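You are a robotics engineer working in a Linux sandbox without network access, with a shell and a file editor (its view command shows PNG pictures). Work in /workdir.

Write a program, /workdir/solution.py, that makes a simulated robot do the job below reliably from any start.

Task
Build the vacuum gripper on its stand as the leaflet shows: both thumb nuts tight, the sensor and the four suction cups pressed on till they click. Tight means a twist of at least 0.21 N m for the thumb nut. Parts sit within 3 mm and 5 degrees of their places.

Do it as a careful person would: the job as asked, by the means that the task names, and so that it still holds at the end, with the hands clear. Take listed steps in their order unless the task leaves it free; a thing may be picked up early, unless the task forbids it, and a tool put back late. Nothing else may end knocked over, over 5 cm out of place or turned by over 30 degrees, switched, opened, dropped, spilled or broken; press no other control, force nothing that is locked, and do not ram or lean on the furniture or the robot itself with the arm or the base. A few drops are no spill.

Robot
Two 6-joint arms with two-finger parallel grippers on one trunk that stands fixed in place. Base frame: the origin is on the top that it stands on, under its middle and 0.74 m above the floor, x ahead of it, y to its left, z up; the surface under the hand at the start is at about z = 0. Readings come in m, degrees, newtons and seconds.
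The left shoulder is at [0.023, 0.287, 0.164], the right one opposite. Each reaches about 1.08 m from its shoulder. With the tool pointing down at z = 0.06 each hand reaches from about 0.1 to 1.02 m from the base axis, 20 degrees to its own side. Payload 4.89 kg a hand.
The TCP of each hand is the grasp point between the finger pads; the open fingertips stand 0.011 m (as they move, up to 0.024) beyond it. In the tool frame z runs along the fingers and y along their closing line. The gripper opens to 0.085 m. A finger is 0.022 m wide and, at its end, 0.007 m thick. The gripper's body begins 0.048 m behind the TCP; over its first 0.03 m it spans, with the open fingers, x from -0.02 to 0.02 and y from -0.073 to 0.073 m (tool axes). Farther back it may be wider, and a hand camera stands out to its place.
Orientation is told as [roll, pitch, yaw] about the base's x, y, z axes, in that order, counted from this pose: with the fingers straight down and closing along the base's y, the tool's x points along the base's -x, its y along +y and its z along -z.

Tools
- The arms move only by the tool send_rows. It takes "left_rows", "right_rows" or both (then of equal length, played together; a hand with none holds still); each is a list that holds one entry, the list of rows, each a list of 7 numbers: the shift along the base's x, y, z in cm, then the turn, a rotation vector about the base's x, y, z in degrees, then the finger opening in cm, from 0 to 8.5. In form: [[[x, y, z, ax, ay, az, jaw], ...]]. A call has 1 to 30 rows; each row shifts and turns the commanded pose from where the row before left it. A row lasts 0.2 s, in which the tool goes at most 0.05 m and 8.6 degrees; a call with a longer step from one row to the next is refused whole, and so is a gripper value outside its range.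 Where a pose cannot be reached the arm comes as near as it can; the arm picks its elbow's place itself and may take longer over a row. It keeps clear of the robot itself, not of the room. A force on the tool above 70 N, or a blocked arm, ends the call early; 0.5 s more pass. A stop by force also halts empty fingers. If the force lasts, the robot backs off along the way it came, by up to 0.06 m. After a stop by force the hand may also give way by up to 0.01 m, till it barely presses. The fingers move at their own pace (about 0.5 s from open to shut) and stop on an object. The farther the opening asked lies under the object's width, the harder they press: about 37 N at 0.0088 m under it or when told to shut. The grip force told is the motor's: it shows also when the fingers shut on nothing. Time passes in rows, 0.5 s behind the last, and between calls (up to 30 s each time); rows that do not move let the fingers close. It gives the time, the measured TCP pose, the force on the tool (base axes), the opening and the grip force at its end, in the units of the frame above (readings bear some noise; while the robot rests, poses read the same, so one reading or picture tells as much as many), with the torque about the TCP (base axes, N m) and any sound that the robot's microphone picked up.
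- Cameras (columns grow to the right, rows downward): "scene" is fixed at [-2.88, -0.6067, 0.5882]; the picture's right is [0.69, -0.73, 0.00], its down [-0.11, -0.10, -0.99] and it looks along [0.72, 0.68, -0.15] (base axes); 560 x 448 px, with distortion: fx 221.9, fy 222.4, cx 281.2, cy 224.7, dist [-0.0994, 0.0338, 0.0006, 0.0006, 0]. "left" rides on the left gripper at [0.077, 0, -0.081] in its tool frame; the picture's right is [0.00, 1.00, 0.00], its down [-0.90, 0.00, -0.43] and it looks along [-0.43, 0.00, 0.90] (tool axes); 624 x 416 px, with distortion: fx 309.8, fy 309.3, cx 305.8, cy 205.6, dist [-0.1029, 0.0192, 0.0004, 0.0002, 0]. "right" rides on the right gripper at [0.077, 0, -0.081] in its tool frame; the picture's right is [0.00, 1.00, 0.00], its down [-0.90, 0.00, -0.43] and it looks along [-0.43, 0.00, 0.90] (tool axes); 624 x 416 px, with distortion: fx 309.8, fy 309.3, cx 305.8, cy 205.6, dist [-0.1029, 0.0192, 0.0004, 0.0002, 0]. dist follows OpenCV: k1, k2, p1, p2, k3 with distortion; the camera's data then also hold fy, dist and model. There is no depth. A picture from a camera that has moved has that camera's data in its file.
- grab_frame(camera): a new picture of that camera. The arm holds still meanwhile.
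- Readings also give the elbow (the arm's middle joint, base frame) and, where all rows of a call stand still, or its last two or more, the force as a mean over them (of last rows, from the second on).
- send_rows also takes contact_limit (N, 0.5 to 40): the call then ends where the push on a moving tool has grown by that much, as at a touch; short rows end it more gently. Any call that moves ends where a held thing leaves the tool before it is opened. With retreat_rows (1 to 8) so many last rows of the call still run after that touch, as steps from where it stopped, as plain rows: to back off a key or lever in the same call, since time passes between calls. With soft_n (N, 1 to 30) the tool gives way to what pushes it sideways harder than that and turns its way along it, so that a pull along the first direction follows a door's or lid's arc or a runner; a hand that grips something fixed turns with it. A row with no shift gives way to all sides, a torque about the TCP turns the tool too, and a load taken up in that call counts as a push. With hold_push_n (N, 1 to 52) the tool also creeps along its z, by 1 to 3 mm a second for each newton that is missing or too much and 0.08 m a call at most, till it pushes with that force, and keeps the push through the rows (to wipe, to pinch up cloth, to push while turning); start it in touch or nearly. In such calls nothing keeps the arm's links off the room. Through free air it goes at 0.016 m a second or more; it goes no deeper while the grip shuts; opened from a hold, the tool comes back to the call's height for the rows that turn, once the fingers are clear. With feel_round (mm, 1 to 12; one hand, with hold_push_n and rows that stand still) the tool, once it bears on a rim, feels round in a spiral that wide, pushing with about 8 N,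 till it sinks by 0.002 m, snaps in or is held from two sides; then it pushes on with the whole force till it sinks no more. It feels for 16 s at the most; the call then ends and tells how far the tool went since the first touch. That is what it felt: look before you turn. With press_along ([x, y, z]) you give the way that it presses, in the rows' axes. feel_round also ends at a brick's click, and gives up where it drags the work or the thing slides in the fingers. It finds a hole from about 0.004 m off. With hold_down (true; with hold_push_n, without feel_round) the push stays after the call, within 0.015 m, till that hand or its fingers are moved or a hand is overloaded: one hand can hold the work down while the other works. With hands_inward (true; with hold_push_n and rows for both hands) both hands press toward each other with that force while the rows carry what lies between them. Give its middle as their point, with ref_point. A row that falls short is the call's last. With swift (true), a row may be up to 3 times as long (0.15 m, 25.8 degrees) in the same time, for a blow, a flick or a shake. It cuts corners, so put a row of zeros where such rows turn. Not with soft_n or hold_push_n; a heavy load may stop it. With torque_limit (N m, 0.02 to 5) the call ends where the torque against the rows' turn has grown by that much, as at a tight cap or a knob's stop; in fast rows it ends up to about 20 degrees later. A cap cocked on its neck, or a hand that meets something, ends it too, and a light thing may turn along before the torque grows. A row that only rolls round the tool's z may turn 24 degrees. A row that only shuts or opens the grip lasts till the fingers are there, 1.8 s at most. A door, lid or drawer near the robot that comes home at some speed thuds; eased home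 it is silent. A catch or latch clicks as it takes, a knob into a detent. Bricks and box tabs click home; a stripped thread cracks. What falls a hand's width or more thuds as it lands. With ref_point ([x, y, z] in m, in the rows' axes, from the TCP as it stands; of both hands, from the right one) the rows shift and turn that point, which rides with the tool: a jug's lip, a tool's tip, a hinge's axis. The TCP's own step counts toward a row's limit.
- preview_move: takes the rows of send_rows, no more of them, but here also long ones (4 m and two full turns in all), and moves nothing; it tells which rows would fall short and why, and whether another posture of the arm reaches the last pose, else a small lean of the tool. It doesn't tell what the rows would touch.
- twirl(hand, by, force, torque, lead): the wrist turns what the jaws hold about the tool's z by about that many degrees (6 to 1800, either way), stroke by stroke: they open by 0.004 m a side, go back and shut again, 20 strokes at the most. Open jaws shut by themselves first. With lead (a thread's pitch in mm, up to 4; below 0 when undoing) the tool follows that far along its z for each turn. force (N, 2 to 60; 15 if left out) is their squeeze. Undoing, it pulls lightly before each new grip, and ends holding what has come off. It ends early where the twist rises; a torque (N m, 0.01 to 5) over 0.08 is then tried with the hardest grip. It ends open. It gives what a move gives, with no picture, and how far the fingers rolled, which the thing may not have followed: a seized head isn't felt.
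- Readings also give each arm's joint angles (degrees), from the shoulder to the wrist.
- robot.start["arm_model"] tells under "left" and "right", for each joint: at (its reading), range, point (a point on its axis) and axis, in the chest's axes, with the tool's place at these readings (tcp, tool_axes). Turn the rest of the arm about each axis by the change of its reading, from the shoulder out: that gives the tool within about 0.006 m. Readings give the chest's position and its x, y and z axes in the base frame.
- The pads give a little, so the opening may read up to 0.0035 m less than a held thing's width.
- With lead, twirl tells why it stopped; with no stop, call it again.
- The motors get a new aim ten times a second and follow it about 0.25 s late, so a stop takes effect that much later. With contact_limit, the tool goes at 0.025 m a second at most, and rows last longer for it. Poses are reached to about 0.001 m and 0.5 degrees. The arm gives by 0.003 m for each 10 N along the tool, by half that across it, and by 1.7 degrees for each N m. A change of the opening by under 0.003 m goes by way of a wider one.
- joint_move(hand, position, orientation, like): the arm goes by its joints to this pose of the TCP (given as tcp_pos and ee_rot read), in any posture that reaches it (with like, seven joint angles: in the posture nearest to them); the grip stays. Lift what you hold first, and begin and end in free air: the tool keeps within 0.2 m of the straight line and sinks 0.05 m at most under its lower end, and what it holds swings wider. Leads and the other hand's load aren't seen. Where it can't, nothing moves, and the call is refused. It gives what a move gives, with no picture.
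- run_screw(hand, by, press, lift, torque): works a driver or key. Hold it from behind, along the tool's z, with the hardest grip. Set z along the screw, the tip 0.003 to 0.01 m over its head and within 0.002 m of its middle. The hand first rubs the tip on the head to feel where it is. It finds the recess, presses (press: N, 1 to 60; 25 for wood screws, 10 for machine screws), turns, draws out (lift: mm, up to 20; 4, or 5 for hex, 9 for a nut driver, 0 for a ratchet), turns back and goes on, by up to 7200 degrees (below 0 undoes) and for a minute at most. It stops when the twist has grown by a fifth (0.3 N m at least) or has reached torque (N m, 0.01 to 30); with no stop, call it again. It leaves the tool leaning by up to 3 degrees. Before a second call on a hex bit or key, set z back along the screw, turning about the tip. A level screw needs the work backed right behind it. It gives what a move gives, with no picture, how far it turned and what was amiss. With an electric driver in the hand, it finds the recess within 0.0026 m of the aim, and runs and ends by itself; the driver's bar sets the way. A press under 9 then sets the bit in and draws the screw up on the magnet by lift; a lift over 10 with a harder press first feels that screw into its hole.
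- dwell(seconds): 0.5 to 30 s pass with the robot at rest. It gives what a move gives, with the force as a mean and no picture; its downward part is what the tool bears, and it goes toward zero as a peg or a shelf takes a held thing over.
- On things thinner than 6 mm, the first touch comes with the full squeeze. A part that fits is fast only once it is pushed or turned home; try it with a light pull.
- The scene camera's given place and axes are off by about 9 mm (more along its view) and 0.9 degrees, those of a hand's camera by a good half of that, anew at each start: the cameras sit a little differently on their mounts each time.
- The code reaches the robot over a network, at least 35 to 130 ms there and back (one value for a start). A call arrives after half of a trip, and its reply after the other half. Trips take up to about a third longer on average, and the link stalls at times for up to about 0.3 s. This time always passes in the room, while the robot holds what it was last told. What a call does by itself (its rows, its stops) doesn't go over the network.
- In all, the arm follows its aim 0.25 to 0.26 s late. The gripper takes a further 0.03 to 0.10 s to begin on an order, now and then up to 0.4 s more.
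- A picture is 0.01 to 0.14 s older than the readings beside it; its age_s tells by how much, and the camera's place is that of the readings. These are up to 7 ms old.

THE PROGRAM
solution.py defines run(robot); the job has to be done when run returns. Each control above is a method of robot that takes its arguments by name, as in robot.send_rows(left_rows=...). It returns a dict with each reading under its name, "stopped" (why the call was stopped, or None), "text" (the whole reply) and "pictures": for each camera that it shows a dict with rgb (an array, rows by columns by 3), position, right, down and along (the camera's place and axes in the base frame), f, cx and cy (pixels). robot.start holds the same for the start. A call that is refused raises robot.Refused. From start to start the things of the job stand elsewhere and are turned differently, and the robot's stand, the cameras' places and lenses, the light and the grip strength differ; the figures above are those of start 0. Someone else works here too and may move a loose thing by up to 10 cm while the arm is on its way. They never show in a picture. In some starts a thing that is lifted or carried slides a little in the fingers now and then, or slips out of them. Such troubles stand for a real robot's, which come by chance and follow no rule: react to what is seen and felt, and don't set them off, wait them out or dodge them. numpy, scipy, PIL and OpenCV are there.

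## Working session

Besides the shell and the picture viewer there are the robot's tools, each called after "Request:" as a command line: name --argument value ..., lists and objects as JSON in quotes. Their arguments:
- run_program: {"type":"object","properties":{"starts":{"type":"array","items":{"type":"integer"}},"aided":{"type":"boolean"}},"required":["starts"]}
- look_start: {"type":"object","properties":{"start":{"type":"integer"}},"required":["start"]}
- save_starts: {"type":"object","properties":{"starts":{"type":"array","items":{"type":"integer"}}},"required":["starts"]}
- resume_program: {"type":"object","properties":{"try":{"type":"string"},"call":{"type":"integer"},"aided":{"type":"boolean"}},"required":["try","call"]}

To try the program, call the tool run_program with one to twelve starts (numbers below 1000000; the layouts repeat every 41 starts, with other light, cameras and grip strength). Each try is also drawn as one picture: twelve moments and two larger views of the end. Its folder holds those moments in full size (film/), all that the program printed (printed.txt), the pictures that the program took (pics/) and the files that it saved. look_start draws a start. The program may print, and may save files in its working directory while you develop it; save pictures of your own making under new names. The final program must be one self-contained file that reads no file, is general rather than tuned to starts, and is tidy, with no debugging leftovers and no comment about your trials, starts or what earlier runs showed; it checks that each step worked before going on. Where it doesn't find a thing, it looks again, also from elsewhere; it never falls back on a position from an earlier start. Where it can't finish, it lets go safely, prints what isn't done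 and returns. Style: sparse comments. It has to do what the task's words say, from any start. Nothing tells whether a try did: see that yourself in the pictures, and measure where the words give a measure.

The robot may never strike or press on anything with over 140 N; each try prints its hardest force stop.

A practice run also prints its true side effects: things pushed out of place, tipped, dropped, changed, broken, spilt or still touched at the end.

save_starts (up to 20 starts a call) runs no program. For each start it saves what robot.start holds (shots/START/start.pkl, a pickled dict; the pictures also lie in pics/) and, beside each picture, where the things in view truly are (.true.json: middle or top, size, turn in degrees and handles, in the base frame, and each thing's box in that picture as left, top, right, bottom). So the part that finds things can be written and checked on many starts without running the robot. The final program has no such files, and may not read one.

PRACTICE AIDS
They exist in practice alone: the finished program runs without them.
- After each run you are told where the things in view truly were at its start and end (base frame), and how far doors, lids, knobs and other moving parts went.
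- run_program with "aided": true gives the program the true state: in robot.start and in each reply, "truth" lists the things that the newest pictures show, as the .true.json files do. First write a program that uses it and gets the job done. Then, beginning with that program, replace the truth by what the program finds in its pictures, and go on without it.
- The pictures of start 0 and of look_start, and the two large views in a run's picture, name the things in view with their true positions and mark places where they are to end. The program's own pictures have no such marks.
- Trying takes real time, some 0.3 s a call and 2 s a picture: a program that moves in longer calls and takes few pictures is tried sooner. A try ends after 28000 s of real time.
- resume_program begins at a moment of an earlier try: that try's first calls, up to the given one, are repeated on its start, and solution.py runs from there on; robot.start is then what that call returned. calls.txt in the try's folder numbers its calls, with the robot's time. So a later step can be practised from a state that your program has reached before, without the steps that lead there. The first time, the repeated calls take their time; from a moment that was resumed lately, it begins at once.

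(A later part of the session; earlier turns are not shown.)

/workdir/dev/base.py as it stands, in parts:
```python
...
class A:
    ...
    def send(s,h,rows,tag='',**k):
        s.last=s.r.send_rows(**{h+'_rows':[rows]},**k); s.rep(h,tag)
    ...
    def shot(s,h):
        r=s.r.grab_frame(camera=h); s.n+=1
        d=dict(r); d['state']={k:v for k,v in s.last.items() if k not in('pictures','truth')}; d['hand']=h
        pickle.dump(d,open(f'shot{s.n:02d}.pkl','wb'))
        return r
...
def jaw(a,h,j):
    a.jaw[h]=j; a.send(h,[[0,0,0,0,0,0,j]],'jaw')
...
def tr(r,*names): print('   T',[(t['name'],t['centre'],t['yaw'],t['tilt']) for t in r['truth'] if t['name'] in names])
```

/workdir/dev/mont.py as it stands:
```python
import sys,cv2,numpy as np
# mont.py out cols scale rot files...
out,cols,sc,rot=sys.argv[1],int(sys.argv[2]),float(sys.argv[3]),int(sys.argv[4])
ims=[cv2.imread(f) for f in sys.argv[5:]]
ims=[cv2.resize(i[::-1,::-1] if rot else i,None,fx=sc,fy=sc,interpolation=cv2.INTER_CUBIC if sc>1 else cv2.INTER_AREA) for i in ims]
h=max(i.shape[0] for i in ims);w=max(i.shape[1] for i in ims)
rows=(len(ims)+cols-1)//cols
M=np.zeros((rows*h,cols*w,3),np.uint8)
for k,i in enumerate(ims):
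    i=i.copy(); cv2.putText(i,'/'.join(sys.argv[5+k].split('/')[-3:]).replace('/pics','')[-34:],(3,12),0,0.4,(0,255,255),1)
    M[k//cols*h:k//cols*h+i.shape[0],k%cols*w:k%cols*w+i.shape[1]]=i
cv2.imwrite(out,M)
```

Request:
run_program --starts '[1,2,3,4,5,6,7,8,9,10,11,12]' --aided true

```text
start 1: the program ran to its end; ended at 13 s after 10 calls; force stops 0; side effects: none; picture: runs/010_start1/film.png
truly, at the start (base frame, m): gripper frame middle [0.338, 0.276, 0.017], turned 87.0 degrees; carton sensor middle [0.304, -0.132, 0.019], turned 99.0 degrees; suction cup middle [0.055, -0.219, 0.021], turned 132.0 degrees; suction cup middle [0.292, -0.464, 0.021], turned -139.0 degrees; suction cup middle [0.181, -0.047, 0.021], turned -113.0 degrees; suction cup middle [0.424, -0.163, 0.021], turned -82.0 degrees; leaflet middle [0.63, 0.125, 0.133], turned -83.0 degrees; sensor rest middle [0.4, -0.26, 0.007], turned -90.0 degrees; parts bin middle [0.675, -0.46, 0.038], turned -92.0 degrees; parts bin middle [0.675, -0.6, 0.038], turned -87.0 degrees
truly, at the end (base frame, m): gripper frame middle [0.338, 0.276, 0.017], turned 87.0 degrees; thumb nut middle [0.203, -0.207, 0.01], turned -165.0 degrees; thumb nut middle [0.202, -0.362, 0.01], turned 20.0 degrees; carton sensor middle [0.304, -0.132, 0.019], turned 99.0 degrees; suction cup middle [0.055, -0.219, 0.021], turned 132.0 degrees; suction cup middle [0.292, -0.464, 0.021], turned -139.0 degrees; suction cup middle [0.181, -0.047, 0.021], turned -113.0 degrees; suction cup middle [0.424, -0.163, 0.021], turned -82.0 degrees; sensor rest middle [0.4, -0.26, 0.007], turned -90.0 degrees
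 left t 1.8 None [0.5569, 0.0732, 0.4195] [0.0, 0.0, 0.0] F [0.0, 0.3, 0.3] M [0.0, 0.02, 0.0] w 0.0851 0.1 {}
 right t 1.8 None [0.4448, -0.4146, 0.4206] [0.0, 0.0, 0.0] F [0.1, -0.4, 0.0] M [0.0, -0.01, 0.0] w 0.085 0.0 {}
 left t 4.6 None [0.3997, 0.3804, 0.4208] [0.0, 19.9, 0.0] F [-0.2, 0.3, -0.2] M [0.02, 0.02, -0.06] w 0.0851 0.0 {}
 right t 4.6 None [0.3998, -0.5011, 0.4208] [0.0, 20.1, 0.0] F [-0.2, -0.5, -0.6] M [0.01, -0.03, 0.0] w 0.085 0.0 {}
 left t 7.1 None [0.299, 0.1396, 0.4198] [-0.1, 25.0, -0.2] F [-0.1, -1.0, -0.7] M [-0.01, -0.01, -0.01] w 0.0851 0.1 {}
 right t 7.1 None [0.4007, -0.5997, 0.42] [0.0, 20.1, 0.0] F [-1.1, -0.4, 0.4] M [-0.02, 0.02, 0.01] w 0.085 0.0 {}
 left t 10.6 None [0.4004, 0.5486, 0.4214] [-0.1, 20.3, 0.2] F [0.3, 0.4, -0.4] M [-0.02, 0.01, 0.01] w 0.0851 0.1 {}
 right t 10.6 None [0.2991, -0.1603, 0.419] [0.1, 24.8, 0.1] F [0.2, -1.1, -0.4] M [0.0, -0.04, -0.03] w 0.085 0.1 {}
 left t 12.4 None [0.4012, 0.5509, 0.4186] [0.1, 19.9, -0.1] F [0.4, 0.1, -0.8] M [0.0, 0.01, -0.01] w 0.0851 0.2 {}
 right t 12.4 None [0.4202, -0.1608, 0.4201] [-0.1, 15.1, 0.1] F [-0.3, -0.4, -0.1] M [-0.02, -0.01, 0.0] w 0.085 0.1 {}

start 2: the program ran to its end; ended at 13 s after 10 calls; force stops 0; side effects: none; picture: runs/010_start2/film.png
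truly, at the start (base frame, m): gripper frame middle [0.287, 0.45, 0.017], turned 51.0 degrees; thumb nut middle [0.38, -0.253, 0.01], turned -38.0 degrees; carton sensor middle [0.455, -0.044, 0.019], turned -1.0 degrees; suction cup middle [0.276, -0.079, 0.021], turned -109.0 degrees; suction cup middle [0.481, -0.104, 0.021], turned -68.0 degrees; suction cup middle [0.441, 0.105, 0.021], turned -23.0 degrees; suction cup middle [0.173, -0.285, 0.021], turned -48.0 degrees; leaflet middle [0.591, 0.17, 0.133], turned -89.0 degrees; sensor rest middle [0.4, -0.16, 0.007], turned -90.0 degrees; parts bin middle [0.675, -0.36, 0.038], turned -92.0 degrees
truly, at the end (base frame, m): gripper frame middle [0.287, 0.45, 0.017], turned 51.0 degrees; thumb nut middle [0.194, 0.022, 0.01], turned 136.0 degrees; thumb nut middle [0.38, -0.253, 0.01], turned -38.0 degrees; carton sensor middle [0.455, -0.044, 0.019], turned -1.0 degrees; suction cup middle [0.276, -0.079, 0.021], turned -109.0 degrees; suction cup middle [0.481, -0.104, 0.021], turned -68.0 degrees; suction cup middle [0.441, 0.105, 0.021], turned -23.0 degrees; suction cup middle [0.173, -0.285, 0.021], turned -48.0 degrees; sensor rest middle [0.4, -0.16, 0.007], turned -90.0 degrees
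 left t 1.4 None [0.5629, 0.4187, 0.4207] [0.0, 0.0, 0.0] F [0.2, -0.3, -1.3] M [0.04, -0.01, 0.03] w 0.0851 0.0 {}
 right t 1.4 None [0.5571, -0.0728, 0.4188] [0.0, 0.0, 0.0] F [0.1, -0.1, 0.0] M [-0.02, -0.03, 0.02] w 0.085 0.1 {}
 left t 4.8 None [0.3991, 0.3814, 0.4201] [-0.1, 19.9, -0.1] F [1.0, -0.1, -0.3] M [0.01, 0.01, 0.0] w 0.0851 0.1 {}
 right t 4.8 None [0.3985, -0.5029, 0.4226] [0.1, 19.9, 0.0] F [-1.0, 0.2, -0.5] M [0.02, 0.0, -0.02] w 0.085 0.1 {}
 left t 7.2 None [0.3003, 0.1413, 0.4193] [0.0, 25.1, 0.1] F [-1.0, 0.5, -0.2] M [0.01, 0.0, 0.0] w 0.0851 0.1 {}
 right t 7.2 None [0.3992, -0.5961, 0.4183] [0.1, 19.9, 0.0] F [-0.1, -0.8, 0.2] M [0.02, 0.02, -0.03] w 0.085 0.1 {}
 left t 10.8 None [0.3999, 0.5492, 0.4208] [0.1, 20.2, 0.1] F [0.1, -0.7, 0.4] M [-0.02, 0.03, -0.01] w 0.0851 0.0 {}
 right t 10.8 None [0.2999, -0.1637, 0.4195] [-0.1, 25.1, -0.1] F [0.4, 0.4, -0.6] M [0.03, 0.01, 0.02] w 0.085 0.1 {}
 left t 12.6 None [0.4, 0.5498, 0.4195] [0.0, 19.7, 0.1] F [-0.1, 0.5, -0.1] M [-0.02, 0.0, -0.03] w 0.0851 0.1 {}
 right t 12.6 None [0.4205, -0.1603, 0.4205] [-0.2, 14.9, 0.2] F [0.2, 0.0, 0.4] M [0.0, 0.01, 0.0] w 0.085 0.0 {}

start 3: the program ran to its end; ended at 13 s after 10 calls; force stops 0; side effects: none; picture: runs/010_start3/film.png
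truly, at the start (base frame, m): gripper frame middle [0.279, 0.289, 0.017], turned 8.0 degrees; carton sensor middle [0.353, -0.144, 0.019], turned 149.0 degrees; suction cup middle [0.347, -0.41, 0.021], turned 138.0 degrees; leaflet middle [0.553, 0.113, 0.133], turned -90.0 degrees; parts bin middle [0.625, -0.46, 0.038], turned -92.0 degrees; parts bin middle [0.625, -0.6, 0.038], turned -87.0 degrees; sensor rest middle [0.35, -0.26, 0.007], turned -90.0 degrees
truly, at the end (base frame, m): gripper frame middle [0.279, 0.289, 0.017], turned 8.0 degrees; thumb nut middle [0.37, -0.023, 0.01], turned -106.0 degrees; thumb nut middle [0.182, -0.143, 0.01], turned 88.0 degrees; carton sensor middle [0.353, -0.144, 0.019], turned 149.0 degrees; suction cup middle [0.165, -0.28, 0.021], turned -101.0 degrees; suction cup middle [0.088, -0.047, 0.021], turned 162.0 degrees; suction cup middle [0.347, -0.41, 0.021], turned 138.0 degrees; suction cup middle [0.266, -0.519, 0.021], turned -157.0 degrees; sensor rest middle [0.35, -0.26, 0.007], turned -90.0 degrees
 left t 1.8 None [0.6167, 0.0239, 0.4191] [0.0, 0.0, 0.0] F [0.0, -0.4, -0.2] M [0.02, 0.0, 0.04] w 0.0853 0.1 {}
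 right t 1.8 None [0.4533, -0.4602, 0.4174] [0.0, 0.0, 0.0] F [-0.6, 0.9, 0.5] M [0.02, 0.0, -0.02] w 0.0854 0.1 {}
 left t 5.0 None [0.3988, 0.3815, 0.4225] [-0.2, 20.0, -0.2] F [-0.3, 0.0, -0.1] M [0.02, 0.04, -0.01] w 0.0853 0.1 {}
 right t 5.0 None [0.3988, -0.5004, 0.4221] [0.1, 20.2, 0.0] F [0.8, 0.3, -0.2] M [-0.01, 0.03, 0.0] w 0.0854 0.1 {}
 left t 7.8 None [0.2987, 0.139, 0.4201] [0.4, 25.1, 0.4] F [0.2, -0.4, 0.3] M [0.0, 0.01, -0.03] w 0.0853 0.0 {}
 right t 7.8 None [0.3995, -0.6008, 0.4204] [-0.1, 19.7, -0.1] F [-0.2, 0.7, 0.4] M [0.03, 0.01, 0.02] w 0.0854 0.0 {}
 left t 11.3 None [0.4006, 0.5511, 0.4171] [-0.1, 19.8, -0.1] F [0.2, 0.0, 0.5] M [0.01, 0.01, 0.0] w 0.0853 0.2 {}
 right t 11.3 None [0.3, -0.1613, 0.4196] [0.0, 25.0, 0.0] F [-0.1, 0.0, 0.8] M [-0.02, -0.05, 0.01] w 0.0854 0.1 {}
 left t 13.3 None [0.4007, 0.5496, 0.4199] [-0.2, 19.8, -0.1] F [0.3, -0.1, -0.3] M [-0.01, 0.0, -0.04] w 0.0853 0.0 {}
 right t 13.3 None [0.418, -0.1583, 0.4202] [0.1, 15.2, 0.0] F [-0.3, -0.1, -0.1] M [0.0, 0.0, -0.02] w 0.0854 0.1 {}

start 4: the program ran to its end; ended at 12 s after 10 calls; force stops 0; side effects: none; picture: runs/010_start4/film.png
truly, at the start (base frame, m): gripper frame middle [0.282, 0.282, 0.017], turned 12.0 degrees; thumb nut middle [0.447, -0.334, 0.01], turned -51.0 degrees; thumb nut middle [0.238, -0.359, 0.01], turned -173.0 degrees; carton sensor middle [0.222, -0.461, 0.019], turned 113.0 degrees; suction cup middle [0.351, -0.11, 0.021], turned -124.0 degrees; suction cup middle [0.168, -0.296, 0.021], turned 156.0 degrees; suction cup middle [0.374, 0.128, 0.021], turned 143.0 degrees; suction cup middle [0.426, -0.004, 0.021], turned 160.0 degrees; leaflet middle [0.61, -0.071, 0.133], turned -81.0 degrees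; sensor rest middle [0.4, -0.26, 0.007], turned -90.0 degrees; parts bin middle [0.675, -0.46, 0.038], turned -92.0 degrees
truly, at the end (base frame, m): gripper frame middle [0.282, 0.282, 0.017], turned 12.0 degrees; thumb nut middle [0.447, -0.334, 0.01], turned -51.0 degrees; thumb nut middle [0.238, -0.359, 0.01], turned -173.0 degrees; carton sensor middle [0.222, -0.461, 0.019], turned 113.0 degrees; suction cup middle [0.351, -0.11, 0.021], turned -124.0 degrees; suction cup middle [0.168, -0.296, 0.021], turned 156.0 degrees; suction cup middle [0.374, 0.128, 0.021], turned 143.0 degrees; suction cup middle [0.426, -0.004, 0.021], turned 160.0 degrees; leaflet middle [0.61, -0.071, 0.133], turned -81.0 degrees; sensor rest middle [0.4, -0.26, 0.007], turned -90.0 degrees
 left t 1.8 None [0.5422, 0.2633, 0.4214] [0.0, 0.0, 0.0] F [-0.4, 0.0, -0.1] M [-0.01, 0.02, -0.02] w 0.0853 0.1 {}
 right t 1.8 None [0.5129, -0.2274, 0.4202] [0.0, 0.0, 0.0] F [0.2, -0.2, 0.4] M [0.02, 0.02, 0.04] w 0.0853 0.0 {}
 left t 4.3 None [0.4035, 0.3806, 0.421] [-0.1, 19.9, 0.0] F [0.4, 0.3, 0.3] M [-0.02, -0.01, 0.01] w 0.0853 0.0 {}
 right t 4.3 None [0.3991, -0.5005, 0.4184] [0.3, 19.9, 0.3] F [-0.6, 0.6, -0.9] M [0.0, 0.02, -0.02] w 0.0853 0.1 {}
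 left t 6.8 None [0.3005, 0.1404, 0.4193] [0.1, 25.1, 0.0] F [0.2, -0.7, -0.9] M [0.01, 0.02, 0.0] w 0.0853 0.1 {}
 right t 6.8 None [0.4022, -0.6001, 0.4208] [-0.4, 19.9, -0.4] F [0.2, -0.9, 0.2] M [-0.01, 0.0, -0.01] w 0.0853 0.1 {}
 left t 10.2 None [0.3978, 0.5494, 0.4193] [0.1, 20.2, -0.1] F [-0.4, 1.0, -0.4] M [0.0, -0.04, 0.01] w 0.0853 0.0 {}
 right t 10.2 None [0.2986, -0.1595, 0.4197] [0.3, 25.1, 0.2] F [0.3, 0.9, 0.6] M [-0.02, 0.02, 0.02] w 0.0853 0.0 {}
 left t 12.0 None [0.3995, 0.5502, 0.419] [0.0, 19.7, -0.1] F [0.1, 0.1, -0.5] M [-0.02, -0.05, -0.02] w 0.0853 0.0 {}
 right t 12.0 None [0.4192, -0.1609, 0.4214] [0.0, 15.1, 0.1] F [-0.2, -0.5, 0.0] M [-0.02, 0.01, 0.03] w 0.0853 0.1 {}

start 5: the program ran to its end; ended at 13 s after 10 calls; force stops 0; side effects: none; picture: runs/010_start5/film.png
truly, at the start (base frame, m): gripper frame middle [0.275, 0.302, 0.017], turned -12.0 degrees; thumb nut middle [0.36, -0.115, 0.01], turned 109.0 degrees; carton sensor middle [0.363, -0.423, 0.019], turned 78.0 degrees; suction cup middle [0.242, -0.194, 0.021], turned 134.0 degrees; suction cup middle [0.251, -0.331, 0.021], turned -94.0 degrees; suction cup middle [0.411, 0.116, 0.021], turned -163.0 degrees; leaflet middle [0.644, 0.001, 0.133], turned -86.0 degrees; sensor rest middle [0.4, -0.21, 0.007], turned -90.0 degrees; parts bin middle [0.675, -0.41, 0.038], turned -92.0 degrees
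truly, at the end (base frame, m): gripper frame middle [0.275, 0.302, 0.017], turned -12.0 degrees; thumb nut middle [0.198, -0.097, 0.01], turned -105.0 degrees; thumb nut middle [0.36, -0.115, 0.01], turned 109.0 degrees; carton sensor middle [0.363, -0.423, 0.019], turned 78.0 degrees; suction cup middle [0.242, -0.194, 0.021], turned 134.0 degrees; suction cup middle [0.251, -0.331, 0.021], turned -94.0 degrees; suction cup middle [0.15, 0.061, 0.021], turned 38.0 degrees; suction cup middle [0.411, 0.116, 0.021], turned -163.0 degrees; sensor rest middle [0.4, -0.21, 0.007], turned -90.0 degrees; leaflet middle [0.644, 0.001, 0.133], turned -86.0 degrees
 left t 1.6 None [0.5538, 0.2731, 0.419] [0.0, 0.0, 0.0] F [-0.2, -0.1, -0.3] M [0.0, 0.02, -0.01] w 0.0853 0.1 {}
 right t 1.6 None [0.6018, -0.1803, 0.4183] [0.0, 0.0, 0.0] F [-1.9, 1.2, 0.0] M [-0.03, -0.01, 0.01] w 0.0852 0.0 {}
 left t 4.6 None [0.4017, 0.378, 0.4207] [0.0, 20.0, 0.2] F [-0.9, 0.9, 0.6] M [-0.01, -0.02, -0.02] w 0.0853 0.1 {}
 right t 4.6 None [0.3981, -0.5002, 0.4215] [0.2, 20.1, 0.0] F [-0.6, -0.4, 1.3] M [-0.02, -0.02, -0.01] w 0.0852 0.1 {}
 left t 7.2 None [0.2979, 0.1426, 0.4222] [0.1, 24.9, 0.1] F [0.1, -0.4, 0.5] M [-0.02, -0.02, -0.02] w 0.0853 0.0 {}
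 right t 7.2 None [0.401, -0.6004, 0.4202] [-0.1, 20.1, -0.1] F [0.1, -0.3, 0.5] M [0.0, -0.01, 0.01] w 0.0852 0.0 {}
 left t 10.8 None [0.4025, 0.5485, 0.4203] [-0.3, 20.1, -0.2] F [-0.3, -0.3, 0.6] M [0.02, 0.01, -0.01] w 0.0853 0.0 {}
 right t 10.8 None [0.2985, -0.1591, 0.4211] [0.0, 24.7, 0.1] F [-0.3, 0.7, 0.9] M [0.02, 0.03, 0.0] w 0.0852 0.0 {}
 left t 12.7 None [0.3989, 0.5497, 0.4186] [0.2, 20.1, 0.0] F [0.3, -0.4, -0.3] M [0.01, 0.02, -0.01] w 0.0853 0.0 {}
 right t 12.7 None [0.4207, -0.1592, 0.4195] [-0.3, 15.2, 0.0] F [0.1, -0.8, 0.0] M [-0.03, -0.01, 0.02] w 0.0852 0.0 {}

start 6: the program ran to its end; ended at 12 s after 10 calls; force stops 0; side effects: none; picture: runs/010_start6/film.png
truly, at the start (base frame, m): gripper frame middle [0.241, 0.237, 0.017], turned -15.0 degrees; suction cup middle [0.478, -0.144, 0.021], turned -58.0 degrees; suction cup middle [0.4, -0.137, 0.021], turned -4.0 degrees; leaflet middle [0.662, 0.131, 0.133], turned -90.0 degrees; parts bin middle [0.675, -0.46, 0.038], turned -92.0 degrees; parts bin middle [0.675, -0.6, 0.038], turned -87.0 degrees; sensor rest middle [0.4, -0.26, 0.007], turned -90.0 degrees
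truly, at the end (base frame, m): gripper frame middle [0.241, 0.237, 0.017], turned -15.0 degrees; thumb nut middle [0.288, -0.146, 0.01], turned -80.0 degrees; thumb nut middle [0.179, -0.113, 0.01], turned -99.0 degrees; carton sensor middle [0.291, -0.39, 0.019], turned -174.0 degrees; suction cup middle [0.376, -0.334, 0.021], turned 172.0 degrees; suction cup middle [0.15, 0.013, 0.021], turned -178.0 degrees; suction cup middle [0.478, -0.144, 0.021], turned -58.0 degrees; suction cup middle [0.4, -0.137, 0.021], turned -4.0 degrees; sensor rest middle [0.4, -0.26, 0.007], turned -90.0 degrees
 left t 1.6 None [0.545, 0.1325, 0.4215] [0.0, 0.0, 0.0] F [-0.1, -0.5, 0.6] M [0.01, 0.03, 0.0] w 0.0852 0.1 {}
 right t 1.6 None [0.5982, -0.4758, 0.4201] [0.0, 0.0, 0.0] F [-0.3, 0.1, 0.5] M [0.0, -0.01, -0.03] w 0.0853 0.0 {}
 left t 4.2 None [0.4008, 0.3799, 0.4166] [-0.1, 19.7, 0.1] F [-0.4, -0.2, 1.2] M [-0.02, -0.02, 0.05] w 0.0852 0.1 {}
 right t 4.2 None [0.4014, -0.4995, 0.422] [0.1, 19.8, 0.0] F [1.0, 1.0, 0.0] M [0.04, 0.01, 0.02] w 0.0853 0.1 {}
 left t 6.9 None [0.2982, 0.1414, 0.4208] [0.0, 25.4, -0.2] F [0.6, 0.3, 0.9] M [0.0, 0.01, 0.0] w 0.0852 0.1 {}
 right t 6.9 None [0.3986, -0.6004, 0.4184] [-0.2, 20.2, -0.2] F [1.3, 0.2, 0.9] M [0.0, 0.01, 0.01] w 0.0853 0.0 {}
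 left t 10.4 None [0.3997, 0.5491, 0.4204] [0.1, 20.2, 0.3] F [0.0, -0.1, -0.3] M [-0.02, 0.01, -0.06] w 0.0852 0.0 {}
 right t 10.4 None [0.3009, -0.1583, 0.4189] [0.2, 25.0, 0.4] F [-0.6, 0.0, 0.6] M [0.0, 0.01, 0.0] w 0.0853 0.1 {}
 left t 12.1 None [0.4011, 0.55, 0.4206] [-0.3, 19.8, -0.3] F [0.3, -0.3, 1.1] M [-0.04, -0.04, 0.01] w 0.0852 0.1 {}
 right t 12.1 None [0.4219, -0.161, 0.421] [0.0, 15.1, -0.2] F [0.7, -0.1, -0.2] M [-0.06, -0.02, 0.0] w 0.0853 0.0 {}

start 7: the program ran to its end; ended at 13 s after 10 calls; force stops 0; side effects: none; picture: runs/010_start7/film.png
truly, at the start (base frame, m): gripper frame middle [0.272, 0.155, 0.017], turned 120.0 degrees; suction cup middle [0.36, -0.595, 0.021], turned 95.0 degrees; suction cup middle [0.477, -0.253, 0.021], turned -73.0 degrees; leaflet middle [0.538, 0.02, 0.133], turned -86.0 degrees; parts bin middle [0.675, -0.56, 0.038], turned -92.0 degrees; parts bin middle [0.675, -0.7, 0.038], turned -87.0 degrees; sensor rest middle [0.4, -0.36, 0.007], turned -90.0 degrees
truly, at the end (base frame, m): gripper frame middle [0.272, 0.155, 0.017], turned 120.0 degrees; thumb nut middle [0.244, -0.283, 0.01], turned -167.0 degrees; thumb nut middle [0.193, -0.209, 0.01], turned 103.0 degrees; carton sensor middle [0.37, -0.107, 0.019], turned 87.0 degrees; suction cup middle [0.145, -0.059, 0.021], turned 65.0 degrees; suction cup middle [0.36, -0.595, 0.021], turned 95.0 degrees; suction cup middle [0.477, -0.253, 0.021], turned -73.0 degrees; suction cup middle [0.312, -0.368, 0.021], turned 102.0 degrees; leaflet middle [0.538, 0.02, 0.133], turned -86.0 degrees
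 left t 1.6 None [0.56, 0.0075, 0.4189] [0.0, 0.0, 0.0] F [-0.4, 0.0, 0.3] M [-0.01, 0.0, 0.0] w 0.0853 0.1 {}
 right t 1.6 None [0.5411, -0.569, 0.4195] [0.0, -0.1, 0.0] F [-0.7, 0.1, -0.3] M [0.0, -0.03, 0.03] w 0.0852 0.1 {}
 left t 4.7 None [0.401, 0.3826, 0.422] [-0.1, 20.0, -0.2] F [0.1, 0.4, 0.3] M [-0.02, -0.04, -0.02] w 0.0853 0.1 {}
 right t 4.7 None [0.4005, -0.4989, 0.4206] [-0.1, 20.2, -0.1] F [-0.3, -0.5, -0.1] M [0.02, 0.02, -0.03] w 0.0852 0.1 {}
 left t 7.2 None [0.3018, 0.1372, 0.4193] [0.1, 24.9, 0.3] F [0.9, 0.7, 0.4] M [0.01, 0.0, -0.01] w 0.0853 0.0 {}
 right t 7.2 None [0.4005, -0.5988, 0.4208] [-0.1, 20.2, -0.1] F [0.1, -0.7, -0.5] M [0.0, 0.0, 0.0] w 0.0852 0.2 {}
 left t 10.7 None [0.3985, 0.5505, 0.4221] [0.0, 20.2, 0.0] F [1.3, -0.3, 1.1] M [0.01, -0.03, 0.01] w 0.0853 0.0 {}
 right t 10.7 None [0.2989, -0.1593, 0.4206] [0.3, 24.9, 0.1] F [-1.0, -0.2, 0.5] M [0.0, 0.02, 0.04] w 0.0852 0.2 {}
 left t 12.5 None [0.4004, 0.5502, 0.4196] [-0.1, 20.2, 0.0] F [-0.1, 0.2, 0.4] M [-0.04, 0.02, 0.0] w 0.0853 0.1 {}
 right t 12.5 None [0.4204, -0.16, 0.4163] [-0.1, 15.0, 0.0] F [-0.2, 0.3, 0.3] M [0.0, -0.01, -0.03] w 0.0852 0.0 {}

start 8: the program ran to its end; ended at 13 s after 10 calls; force stops 0; side effects: none; picture: runs/010_start8/film.png
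truly, at the start (base frame, m): gripper frame middle [0.226, 0.186, 0.017], turned -28.0 degrees; thumb nut middle [0.235, -0.211, 0.01], turned -100.0 degrees; thumb nut middle [0.437, -0.104, 0.01], turned 177.0 degrees; carton sensor middle [0.306, -0.296, 0.019], turned -109.0 degrees; suction cup middle [0.147, -0.127, 0.021], turned 20.0 degrees; suction cup middle [0.416, -0.202, 0.021], turned 127.0 degrees; suction cup middle [0.309, -0.439, 0.021], turned 132.0 degrees; sensor rest middle [0.4, -0.36, 0.007], turned -90.0 degrees; parts bin middle [0.675, -0.56, 0.038], turned -92.0 degrees; leaflet middle [0.666, -0.056, 0.133], turned -92.0 degrees; parts bin middle [0.675, -0.7, 0.038], turned -87.0 degrees
truly, at the end (base frame, m): gripper frame middle [0.226, 0.186, 0.017], turned -28.0 degrees; thumb nut middle [0.235, -0.211, 0.01], turned -100.0 degrees; thumb nut middle [0.437, -0.104, 0.01], turned 177.0 degrees; carton sensor middle [0.306, -0.296, 0.019], turned -109.0 degrees; suction cup middle [0.147, -0.127, 0.021], turned 20.0 degrees; suction cup middle [0.416, -0.202, 0.021], turned 127.0 degrees; suction cup middle [0.309, -0.439, 0.021], turned 132.0 degrees; suction cup middle [0.146, -0.284, 0.021], turned -140.0 degrees; leaflet middle [0.666, -0.056, 0.133], turned -92.0 degrees
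 left t 1.8 None [0.3863, -0.0354, 0.4194] [0.0, 0.0, 0.0] F [-0.9, 0.3, -0.2] M [-0.02, -0.02, 0.02] w 0.0852 0.0 {}
 right t 1.8 None [0.4278, -0.4797, 0.4209] [0.0, 0.0, 0.0] F [0.0, -0.4, 0.4] M [-0.03, -0.01, -0.03] w 0.085 0.2 {}
 left t 4.9 None [0.3997, 0.3814, 0.4208] [-0.1, 20.1, 0.1] F [-0.1, 0.3, 0.8] M [-0.01, -0.01, 0.01] w 0.0852 0.0 {}
 right t 4.9 None [0.3989, -0.4998, 0.4195] [0.2, 19.8, 0.1] F [-0.7, -0.5, 0.4] M [-0.01, 0.02, 0.02] w 0.085 0.0 {}
 left t 7.4 None [0.3017, 0.1395, 0.4198] [0.1, 24.9, -0.2] F [0.8, 0.4, 0.3] M [0.0, 0.02, 0.01] w 0.0852 0.0 {}
 right t 7.4 None [0.3998, -0.6012, 0.419] [-0.1, 20.3, -0.1] F [0.7, 0.5, 0.3] M [-0.01, 0.03, -0.01] w 0.085 0.0 {}
 left t 10.9 None [0.3989, 0.5496, 0.4191] [-0.2, 20.2, 0.1] F [0.0, 0.0, -0.3] M [0.02, 0.02, 0.03] w 0.0852 0.1 {}
 right t 10.9 None [0.3001, -0.1581, 0.4193] [-0.2, 24.7, 0.1] F [-0.4, -0.7, -0.3] M [-0.03, -0.02, 0.0] w 0.085 0.1 {}
 left t 12.5 None [0.4002, 0.55, 0.4212] [0.3, 20.1, 0.3] F [0.0, 0.3, -0.8] M [0.03, -0.01, 0.0] w 0.0852 0.0 {}
 right t 12.5 None [0.4216, -0.1604, 0.4215] [-0.1, 15.3, 0.1] F [-0.3, -0.8, 0.6] M [0.02, -0.03, 0.02] w 0.085 0.1 {}

start 9: the program ran to its end; ended at 13 s after 10 calls; force stops 0; side effects: none; picture: runs/010_start9/film.png
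truly, at the start (base frame, m): gripper frame middle [0.394, 0.414, 0.017], turned -18.0 degrees; thumb nut middle [0.344, -0.261, 0.01], turned 173.0 degrees; thumb nut middle [0.209, -0.298, 0.01], turned -99.0 degrees; carton sensor middle [0.465, -0.047, 0.019], turned 163.0 degrees; suction cup middle [0.454, 0.203, 0.021], turned 155.0 degrees; suction cup middle [0.207, -0.16, 0.021], turned -121.0 degrees; suction cup middle [0.481, 0.1, 0.021], turned -138.0 degrees; suction cup middle [0.345, -0.018, 0.021], turned 116.0 degrees; sensor rest middle [0.4, -0.11, 0.007], turned -90.0 degrees; leaflet middle [0.656, 0.153, 0.133], turned -88.0 degrees
truly, at the end (base frame, m): gripper frame middle [0.394, 0.414, 0.017], turned -18.0 degrees; thumb nut middle [0.344, -0.261, 0.01], turned 173.0 degrees; thumb nut middle [0.209, -0.298, 0.01], turned -99.0 degrees; carton sensor middle [0.465, -0.047, 0.019], turned 163.0 degrees; suction cup middle [0.454, 0.203, 0.021], turned 155.0 degrees; suction cup middle [0.207, -0.16, 0.021], turned -121.0 degrees; suction cup middle [0.481, 0.1, 0.021], turned -138.0 degrees; suction cup middle [0.345, -0.018, 0.021], turned 116.0 degrees; sensor rest middle [0.4, -0.11, 0.007], turned -90.0 degrees
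 left t 1.4 None [0.5353, 0.4634, 0.4197] [0.0, 0.0, 0.0] F [-0.8, 0.3, 0.3] M [0.01, 0.01, 0.02] w 0.0853 0.0 {}
 right t 1.4 None [0.3879, -0.014, 0.4196] [0.0, 0.0, 0.0] F [0.7, 0.9, -0.1] M [0.0, -0.02, -0.01] w 0.0852 0.1 {}
 left t 5.0 None [0.402, 0.3786, 0.4199] [0.1, 20.0, 0.0] F [-0.5, 0.2, -0.1] M [0.0, -0.01, -0.02] w 0.0853 0.0 {}
 right t 5.0 None [0.3992, -0.5013, 0.4178] [0.0, 20.0, -0.1] F [0.1, -0.2, -0.1] M [0.03, 0.0, 0.0] w 0.0852 0.0 {}
 left t 7.8 None [0.3015, 0.1405, 0.4181] [-0.1, 24.9, 0.2] F [-0.9, 0.0, -0.1] M [-0.04, -0.01, -0.02] w 0.0853 0.1 {}
 right t 7.8 None [0.4006, -0.5995, 0.4205] [0.0, 20.0, -0.2] F [0.0, -0.4, 0.5] M [-0.01, -0.01, -0.01] w 0.0852 0.1 {}
 left t 11.3 None [0.3981, 0.5512, 0.422] [0.3, 20.1, 0.1] F [0.1, 0.1, 0.7] M [0.04, 0.01, 0.01] w 0.0853 0.2 {}
 right t 11.3 None [0.3002, -0.159, 0.421] [0.0, 24.9, 0.3] F [-0.5, -1.0, 0.6] M [-0.02, 0.0, 0.01] w 0.0852 0.0 {}
 left t 13.1 None [0.4001, 0.5495, 0.4204] [-0.3, 20.1, 0.0] F [1.0, 0.5, 0.2] M [0.0, 0.02, 0.03] w 0.0853 0.1 {}
 right t 13.1 None [0.4177, -0.1607, 0.4204] [0.0, 15.3, 0.3] F [0.5, 0.1, -0.4] M [-0.01, 0.0, 0.0] w 0.0852 0.1 {}

start 10: the program ran to its end; ended at 13 s after 10 calls; force stops 0; side effects: none; picture: runs/010_start10/film.png
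truly, at the start (base frame, m): gripper frame middle [0.267, 0.095, 0.017], turned -144.0 degrees; thumb nut middle [0.31, -0.474, 0.01], turned 125.0 degrees; carton sensor middle [0.39, -0.297, 0.019], turned 89.0 degrees; suction cup middle [0.246, -0.698, 0.021], turned -96.0 degrees; suction cup middle [0.358, -0.378, 0.021], turned -143.0 degrees; suction cup middle [0.503, -0.528, 0.021], turned -43.0 degrees; suction cup middle [0.389, -0.092, 0.021], turned 26.0 degrees; sensor rest middle [0.4, -0.46, 0.007], turned -90.0 degrees; leaflet middle [0.613, -0.229, 0.133], turned -88.0 degrees; parts bin middle [0.675, -0.66, 0.038], turned -92.0 degrees
truly, at the end (base frame, m): gripper frame middle [0.267, 0.095, 0.017], turned -144.0 degrees; thumb nut middle [0.31, -0.474, 0.01], turned 125.0 degrees; thumb nut middle [0.107, -0.21, 0.01], turned 13.0 degrees; carton sensor middle [0.39, -0.297, 0.019], turned 89.0 degrees; suction cup middle [0.246, -0.698, 0.021], turned -96.0 degrees; suction cup middle [0.358, -0.378, 0.021], turned -143.0 degrees; suction cup middle [0.503, -0.528, 0.021], turned -43.0 degrees; suction cup middle [0.389, -0.092, 0.021], turned 26.0 degrees; leaflet middle [0.613, -0.229, 0.133], turned -88.0 degrees
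 left t 1.8 None [0.381, -0.0655, 0.4206] [0.0, 0.0, 0.0] F [-0.2, 0.4, -0.3] M [-0.01, 0.01, -0.01] w 0.0853 0.0 {}
 right t 1.8 None [0.4708, -0.4898, 0.4182] [0.0, 0.0, 0.0] F [-0.1, -0.1, 0.7] M [-0.02, -0.01, 0.01] w 0.0853 0.1 {}
 left t 5.1 None [0.4006, 0.3805, 0.4173] [-0.2, 19.8, 0.1] F [-0.3, -0.4, -0.2] M [0.0, 0.02, 0.02] w 0.0853 0.0 {}
 right t 5.1 None [0.3995, -0.4995, 0.422] [0.0, 19.8, 0.0] F [0.0, 0.2, 0.6] M [0.0, -0.02, 0.03] w 0.0853 0.0 {}
 left t 7.6 None [0.3005, 0.1396, 0.4235] [0.3, 25.1, -0.1] F [-0.1, 0.2, 0.1] M [-0.04, -0.02, -0.03] w 0.0853 0.1 {}
 right t 7.6 None [0.3989, -0.5995, 0.4192] [0.0, 20.3, 0.0] F [0.0, 0.3, -0.2] M [0.01, -0.01, 0.01] w 0.0853 0.0 {}
 left t 11.0 None [0.3984, 0.5498, 0.421] [-0.1, 20.3, 0.1] F [-1.0, 0.8, 0.3] M [-0.01, -0.01, 0.0] w 0.0853 0.0 {}
 right t 11.0 None [0.3021, -0.1611, 0.4208] [-0.2, 24.9, 0.0] F [-0.1, 0.3, 0.4] M [0.01, 0.02, -0.02] w 0.0853 0.0 {}
 left t 12.6 None [0.4014, 0.5492, 0.4197] [-0.3, 19.8, -0.4] F [-0.5, -1.2, -0.6] M [0.03, 0.01, -0.03] w 0.0853 0.1 {}
 right t 12.6 None [0.4206, -0.1587, 0.4207] [0.2, 15.3, 0.2] F [0.7, 0.3, 0.5] M [0.0, -0.02, 0.0] w 0.0853 0.0 {}

start 11: the program ran to its end; ended at 12 s after 10 calls; force stops 0; side effects: none; picture: runs/010_start11/film.png
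truly, at the start (base frame, m): gripper frame middle [0.369, 0.339, 0.017], turned -130.0 degrees; suction cup middle [0.42, 0.073, 0.021], turned 70.0 degrees; parts bin middle [0.675, -0.36, 0.038], turned -92.0 degrees; leaflet middle [0.639, 0.046, 0.133], turned -93.0 degrees; sensor rest middle [0.4, -0.16, 0.007], turned -90.0 degrees; parts bin middle [0.675, -0.5, 0.038], turned -87.0 degrees
truly, at the end (base frame, m): gripper frame middle [0.369, 0.339, 0.017], turned -130.0 degrees; thumb nut middle [0.205, -0.031, 0.01], turned -165.0 degrees; thumb nut middle [0.294, -0.195, 0.01], turned -85.0 degrees; carton sensor middle [0.019, -0.126, 0.019], turned 83.0 degrees; suction cup middle [0.191, 0.128, 0.021], turned 31.0 degrees; suction cup middle [0.42, 0.073, 0.021], turned 70.0 degrees; suction cup middle [0.201, -0.292, 0.021], turned 105.0 degrees; suction cup middle [0.161, 0.049, 0.021], turned -169.0 degrees; sensor rest middle [0.4, -0.16, 0.007], turned -90.0 degrees; leaflet middle [0.639, 0.046, 0.133], turned -93.0 degrees
 left t 1.6 None [0.5101, 0.2373, 0.4211] [0.0, 0.0, 0.0] F [0.3, 0.3, -0.7] M [0.0, 0.02, 0.01] w 0.0851 0.1 {}
 right t 1.6 None [0.5927, -0.2156, 0.4202] [0.0, 0.0, 0.0] F [0.4, 0.2, -0.4] M [0.03, 0.0, -0.02] w 0.0852 0.0 {}
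 left t 4.4 None [0.4008, 0.3793, 0.4211] [0.1, 19.8, 0.0] F [-0.5, 0.9, 0.2] M [0.01, 0.02, -0.01] w 0.0851 0.0 {}
 right t 4.4 None [0.4005, -0.504, 0.4179] [-0.1, 19.9, -0.2] F [0.1, 0.8, 1.0] M [0.0, 0.0, 0.01] w 0.0852 0.1 {}
 left t 6.9 None [0.3016, 0.1387, 0.4175] [-0.2, 25.1, 0.1] F [0.0, 0.1, -0.1] M [-0.02, 0.0, 0.01] w 0.0851 0.1 {}
 right t 6.9 None [0.4026, -0.5984, 0.4229] [0.1, 20.1, 0.3] F [0.4, 0.5, 0.1] M [0.0, 0.0, 0.01] w 0.0852 0.1 {}
 left t 10.4 None [0.3947, 0.549, 0.4235] [0.3, 20.3, 0.1] F [-0.3, -0.4, -0.8] M [-0.04, 0.02, -0.02] w 0.0851 0.1 {}
 right t 10.4 None [0.294, -0.1595, 0.4196] [-0.3, 25.0, -0.3] F [-0.9, -0.3, -0.6] M [0.03, -0.04, 0.02] w 0.0852 0.1 {}
 left t 12.2 None [0.4002, 0.5501, 0.4172] [-0.1, 19.9, -0.1] F [0.3, -0.4, -0.5] M [-0.03, 0.01, 0.01] w 0.0851 0.0 {}
 right t 12.2 None [0.4226, -0.1591, 0.4212] [0.3, 15.1, 0.4] F [0.8, -0.2, 0.5] M [0.02, -0.01, 0.02] w 0.0852 0.2 {}

start 12: the program ran to its end; ended at 13 s after 10 calls; force stops 0; side effects: none; picture: runs/010_start12/film.png
truly, at the start (base frame, m): gripper frame middle [0.123, 0.212, 0.017], turned -179.0 degrees; suction cup middle [0.305, -0.191, 0.021], turned -91.0 degrees; suction cup middle [0.401, -0.227, 0.021], turned -106.0 degrees; parts bin middle [0.525, -0.6, 0.038], turned -87.0 degrees; leaflet middle [0.415, 0.116, 0.133], turned -90.0 degrees; parts bin middle [0.525, -0.46, 0.038], turned -92.0 degrees; sensor rest middle [0.25, -0.26, 0.007], turned -90.0 degrees
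truly, at the end (base frame, m): gripper frame middle [0.123, 0.212, 0.017], turned -179.0 degrees; thumb nut middle [0.044, -0.187, 0.01], turned -22.0 degrees; thumb nut middle [0.112, -0.217, 0.01], turned -159.0 degrees; carton sensor middle [0.053, -0.288, 0.019], turned -104.0 degrees; suction cup middle [0.305, -0.191, 0.021], turned -91.0 degrees; suction cup middle [0.401, -0.227, 0.021], turned -106.0 degrees; suction cup middle [0.223, -0.371, 0.021], turned -96.0 degrees; suction cup middle [0.161, -0.149, 0.021], turned -7.0 degrees; leaflet middle [0.415, 0.116, 0.133], turned -90.0 degrees
 left t 1.8 None [0.4665, -0.0883, 0.4201] [0.0, 0.0, 0.0] F [-0.2, 0.2, -0.2] M [-0.01, 0.03, 0.01] w 0.0851 0.1 {}
 right t 1.8 None [0.4128, -0.6257, 0.4198] [0.0, -0.1, 0.0] F [0.4, 1.0, 0.1] M [-0.02, 0.01, 0.02] w 0.0853 0.0 {}
 left t 5.2 None [0.4011, 0.379, 0.4196] [0.0, 20.2, 0.0] F [0.5, 0.2, 0.4] M [-0.02, -0.04, 0.02] w 0.0851 0.0 {}
 right t 5.2 None [0.4, -0.5008, 0.4201] [0.0, 20.1, 0.0] F [-0.8, 0.4, -0.1] M [0.02, 0.0, 0.03] w 0.0853 0.1 {}
 left t 7.8 None [0.3001, 0.1414, 0.4199] [0.0, 25.0, 0.2] F [0.1, -0.4, -0.5] M [-0.02, 0.0, 0.01] w 0.0851 0.1 {}
 right t 7.8 None [0.3998, -0.599, 0.4204] [0.0, 20.1, 0.0] F [1.0, -0.5, -0.4] M [0.0, -0.02, -0.01] w 0.0853 0.1 {}
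 left t 11.4 None [0.3998, 0.5492, 0.4204] [0.1, 20.0, -0.2] F [0.9, 0.5, 1.2] M [0.01, 0.0, -0.01] w 0.0851 0.1 {}
 right t 11.4 None [0.2986, -0.1603, 0.4198] [0.0, 25.0, 0.1] F [-0.1, 0.0, -0.7] M [-0.02, -0.02, 0.0] w 0.0853 0.1 {}
 left t 13.3 None [0.4002, 0.5501, 0.4201] [0.1, 20.0, -0.2] F [0.0, -0.4, 0.0] M [-0.03, -0.01, 0.01] w 0.0851 0.0 {}
 right t 13.3 None [0.4223, -0.1594, 0.4202] [-0.1, 15.3, 0.1] F [0.4, 0.0, -0.7] M [-0.01, 0.02, -0.02] w 0.0853 0.0 {}
```

```bash
cd /workdir; grep -n "29[5-9]\.\|27[7-9]\." runs/009_start0/calls.txt; python3 dev/mont.py pics/a.png 4 0.6 1 $(for s in 1 8 10 11 12; do ls runs/010_start$s/pics/*.png | grep -v 000_ | head -4; done)
cat dev/base.py - > solution.py <<'E'
def run(robot):
    a=A(robot); h='right'; a.jaw[h]=0
    for i in range(9): a.send(h,[[0,0,0.3,0,0,0,0]]+[[0,0,0,0,0,0,0]]*2,'pull')
    r=a.shot(h); tr(r,'carton sensor')
E
```

```text
101:101 279.6 s send_rows
102:102 279.6 s grab_frame
115:115 295.0 s send_rows
116:116 296.2 s send_rows
117:117 296.3 s grab_frame
118:118 297.5 s send_rows
119:119 298.6 s send_rows
120:120 299.8 s send_rows
```

View /workdir/pics/a.png

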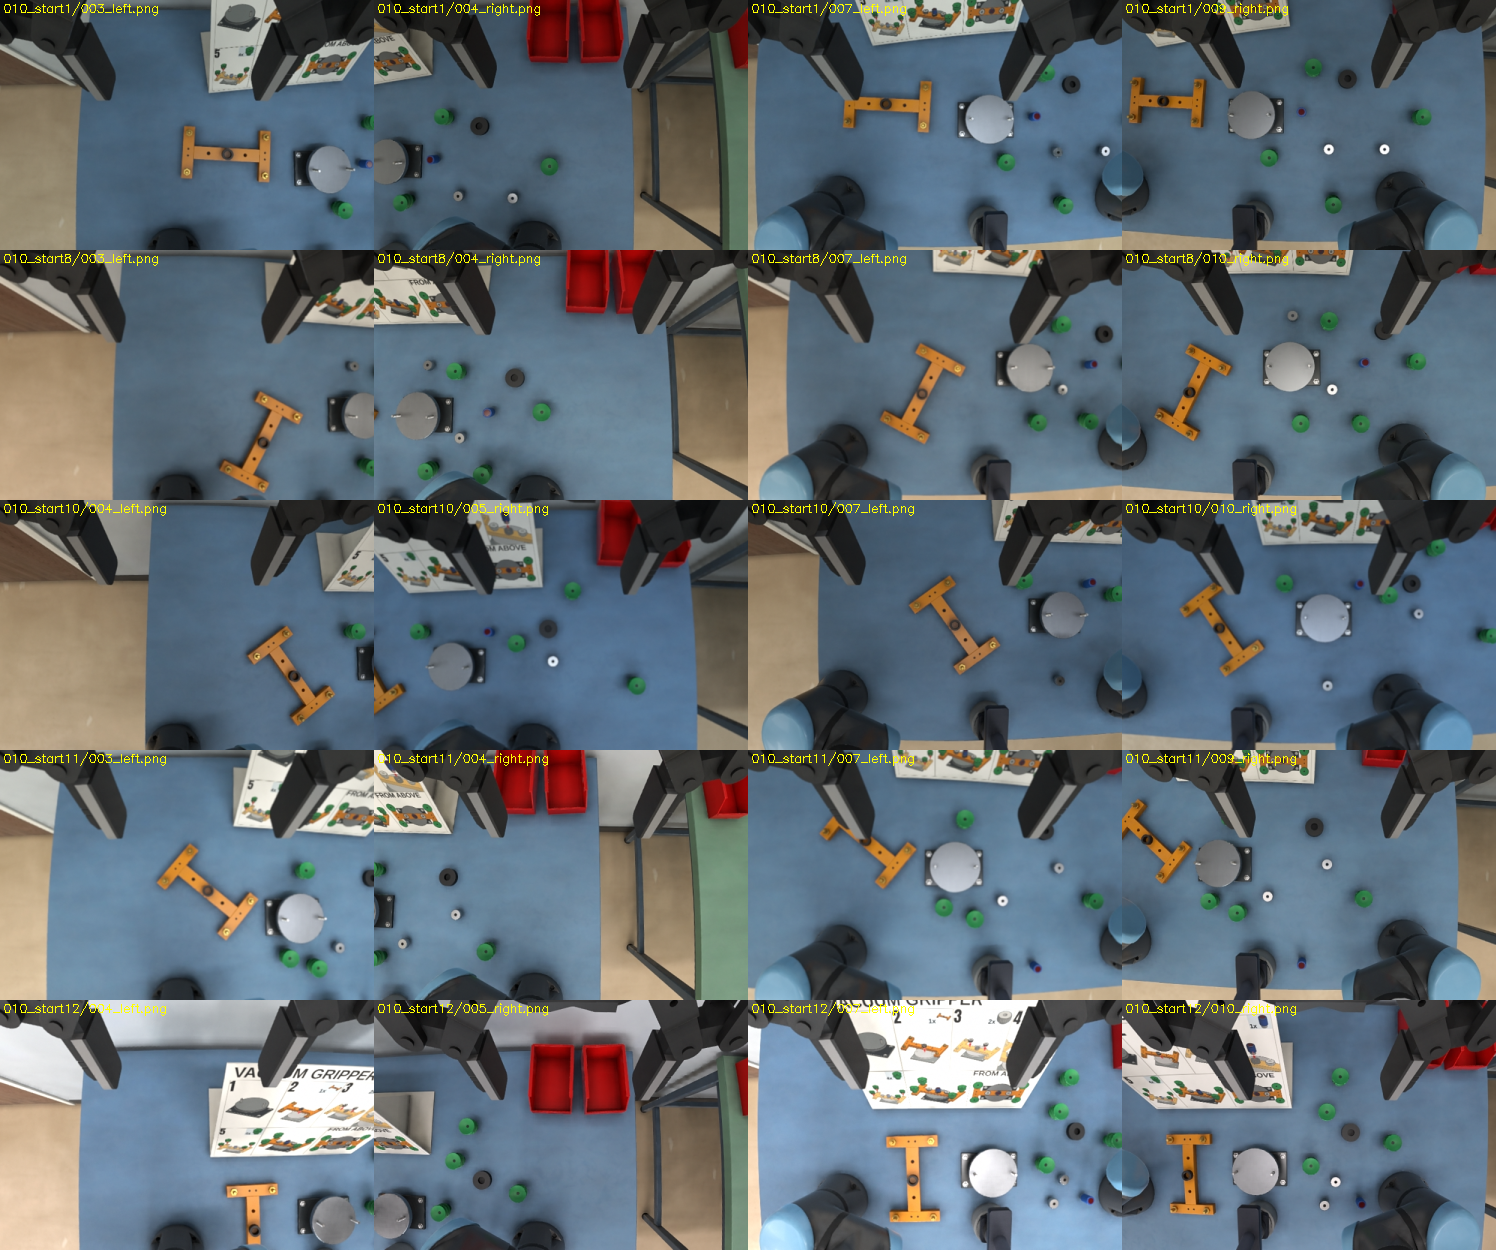

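Request:
resume_program --try "009_start0" --call 117 --aided true

```text
start 0: the program ran to its end; ended at 307 s after 10 calls; force stops 0; side effects: vg sensor is still touched; picture: runs/011_start0/film.png
truly, at the start (base frame, m): gripper frame middle [0.353, 0.29, 0.017], turned 106.0 degrees; carton sensor middle [0.447, -0.182, 0.019], turned 107.0 degrees; suction cup middle [0.442, -0.288, 0.021], turned -164.0 degrees; suction cup middle [0.417, 0.077, 0.021], turned -119.0 degrees; leaflet middle [0.59, 0.177, 0.133], turned -90.0 degrees; parts bin middle [0.625, -0.31, 0.038], turned -92.0 degrees; parts bin middle [0.625, -0.45, 0.038], turned -87.0 degrees
truly, at the end (base frame, m): gripper frame middle [0.244, 0.149, 0.063], turned 90.0 degrees; thumb nut middle [0.245, 0.1, 0.071], turned -102.0 degrees; carton sensor middle [0.244, 0.149, 0.095], turned 97.0 degrees; suction cup middle [0.339, 0.027, 0.021], turned -96.0 degrees; suction cup middle [0.417, 0.077, 0.021], turned -119.0 degrees; suction cup middle [0.19, 0.014, 0.021], turned -29.0 degrees; sensor rest middle [0.35, -0.11, 0.007], turned -90.0 degrees; leaflet middle [0.59, 0.177, 0.133], turned -90.0 degrees
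pull right t 297.6 None [0.2443, 0.1488, 0.0981] [0.2, -0.2, 10.0] F [-2.9, -6.3, 23.8] M [-0.17, 0.05, 0.03] w 0.025 36.4 {}
pull right t 298.8 None [0.2443, 0.1488, 0.0981] [0.2, -0.2, 10.0] F [-2.0, -4.9, 17.7] M [-0.13, 0.01, 0.01] w 0.025 36.5 {}
pull right t 300.0 None [0.2443, 0.1488, 0.0981] [0.2, -0.2, 10.0] F [-1.6, -2.8, 9.2] M [-0.06, 0.04, 0.03] w 0.025 36.7 {}
pull right t 301.2 None [0.2443, 0.1488, 0.0981] [0.2, -0.2, 10.0] F [-1.5, -1.2, 3.0] M [0.01, -0.03, 0.0] w 0.025 36.9 {}
pull right t 302.4 None [0.2443, 0.1488, 0.0981] [0.2, -0.2, 10.0] F [0.4, 0.9, -5.3] M [0.03, -0.07, 0.04] w 0.025 36.5 {}
pull right t 303.5 None [0.2442, 0.1496, 0.1029] [0.0, 0.1, 10.0] F [0.3, 0.6, -0.3] M [0.0, -0.02, 0.01] w 0.025 36.4 {'heard': 'pop'}
pull right t 304.7 None [0.2444, 0.1486, 0.1056] [0.0, 0.1, 10.0] F [0.9, 0.3, -0.4] M [0.01, -0.04, -0.02] w 0.025 37.0 {}
pull right t 305.9 None [0.2445, 0.1488, 0.1079] [0.0, 0.1, 10.0] F [-0.7, -0.5, -1.2] M [0.04, 0.01, 0.01] w 0.025 36.8 {}
pull right t 307.1 None [0.2443, 0.1487, 0.1116] [0.0, 0.1, 10.0] F [-0.1, -0.2, -0.2] M [0.01, 0.03, -0.01] w 0.025 36.9 {}
   T [('carton sensor', [0.244, 0.149, 0.095], 97.0, 0)]
```

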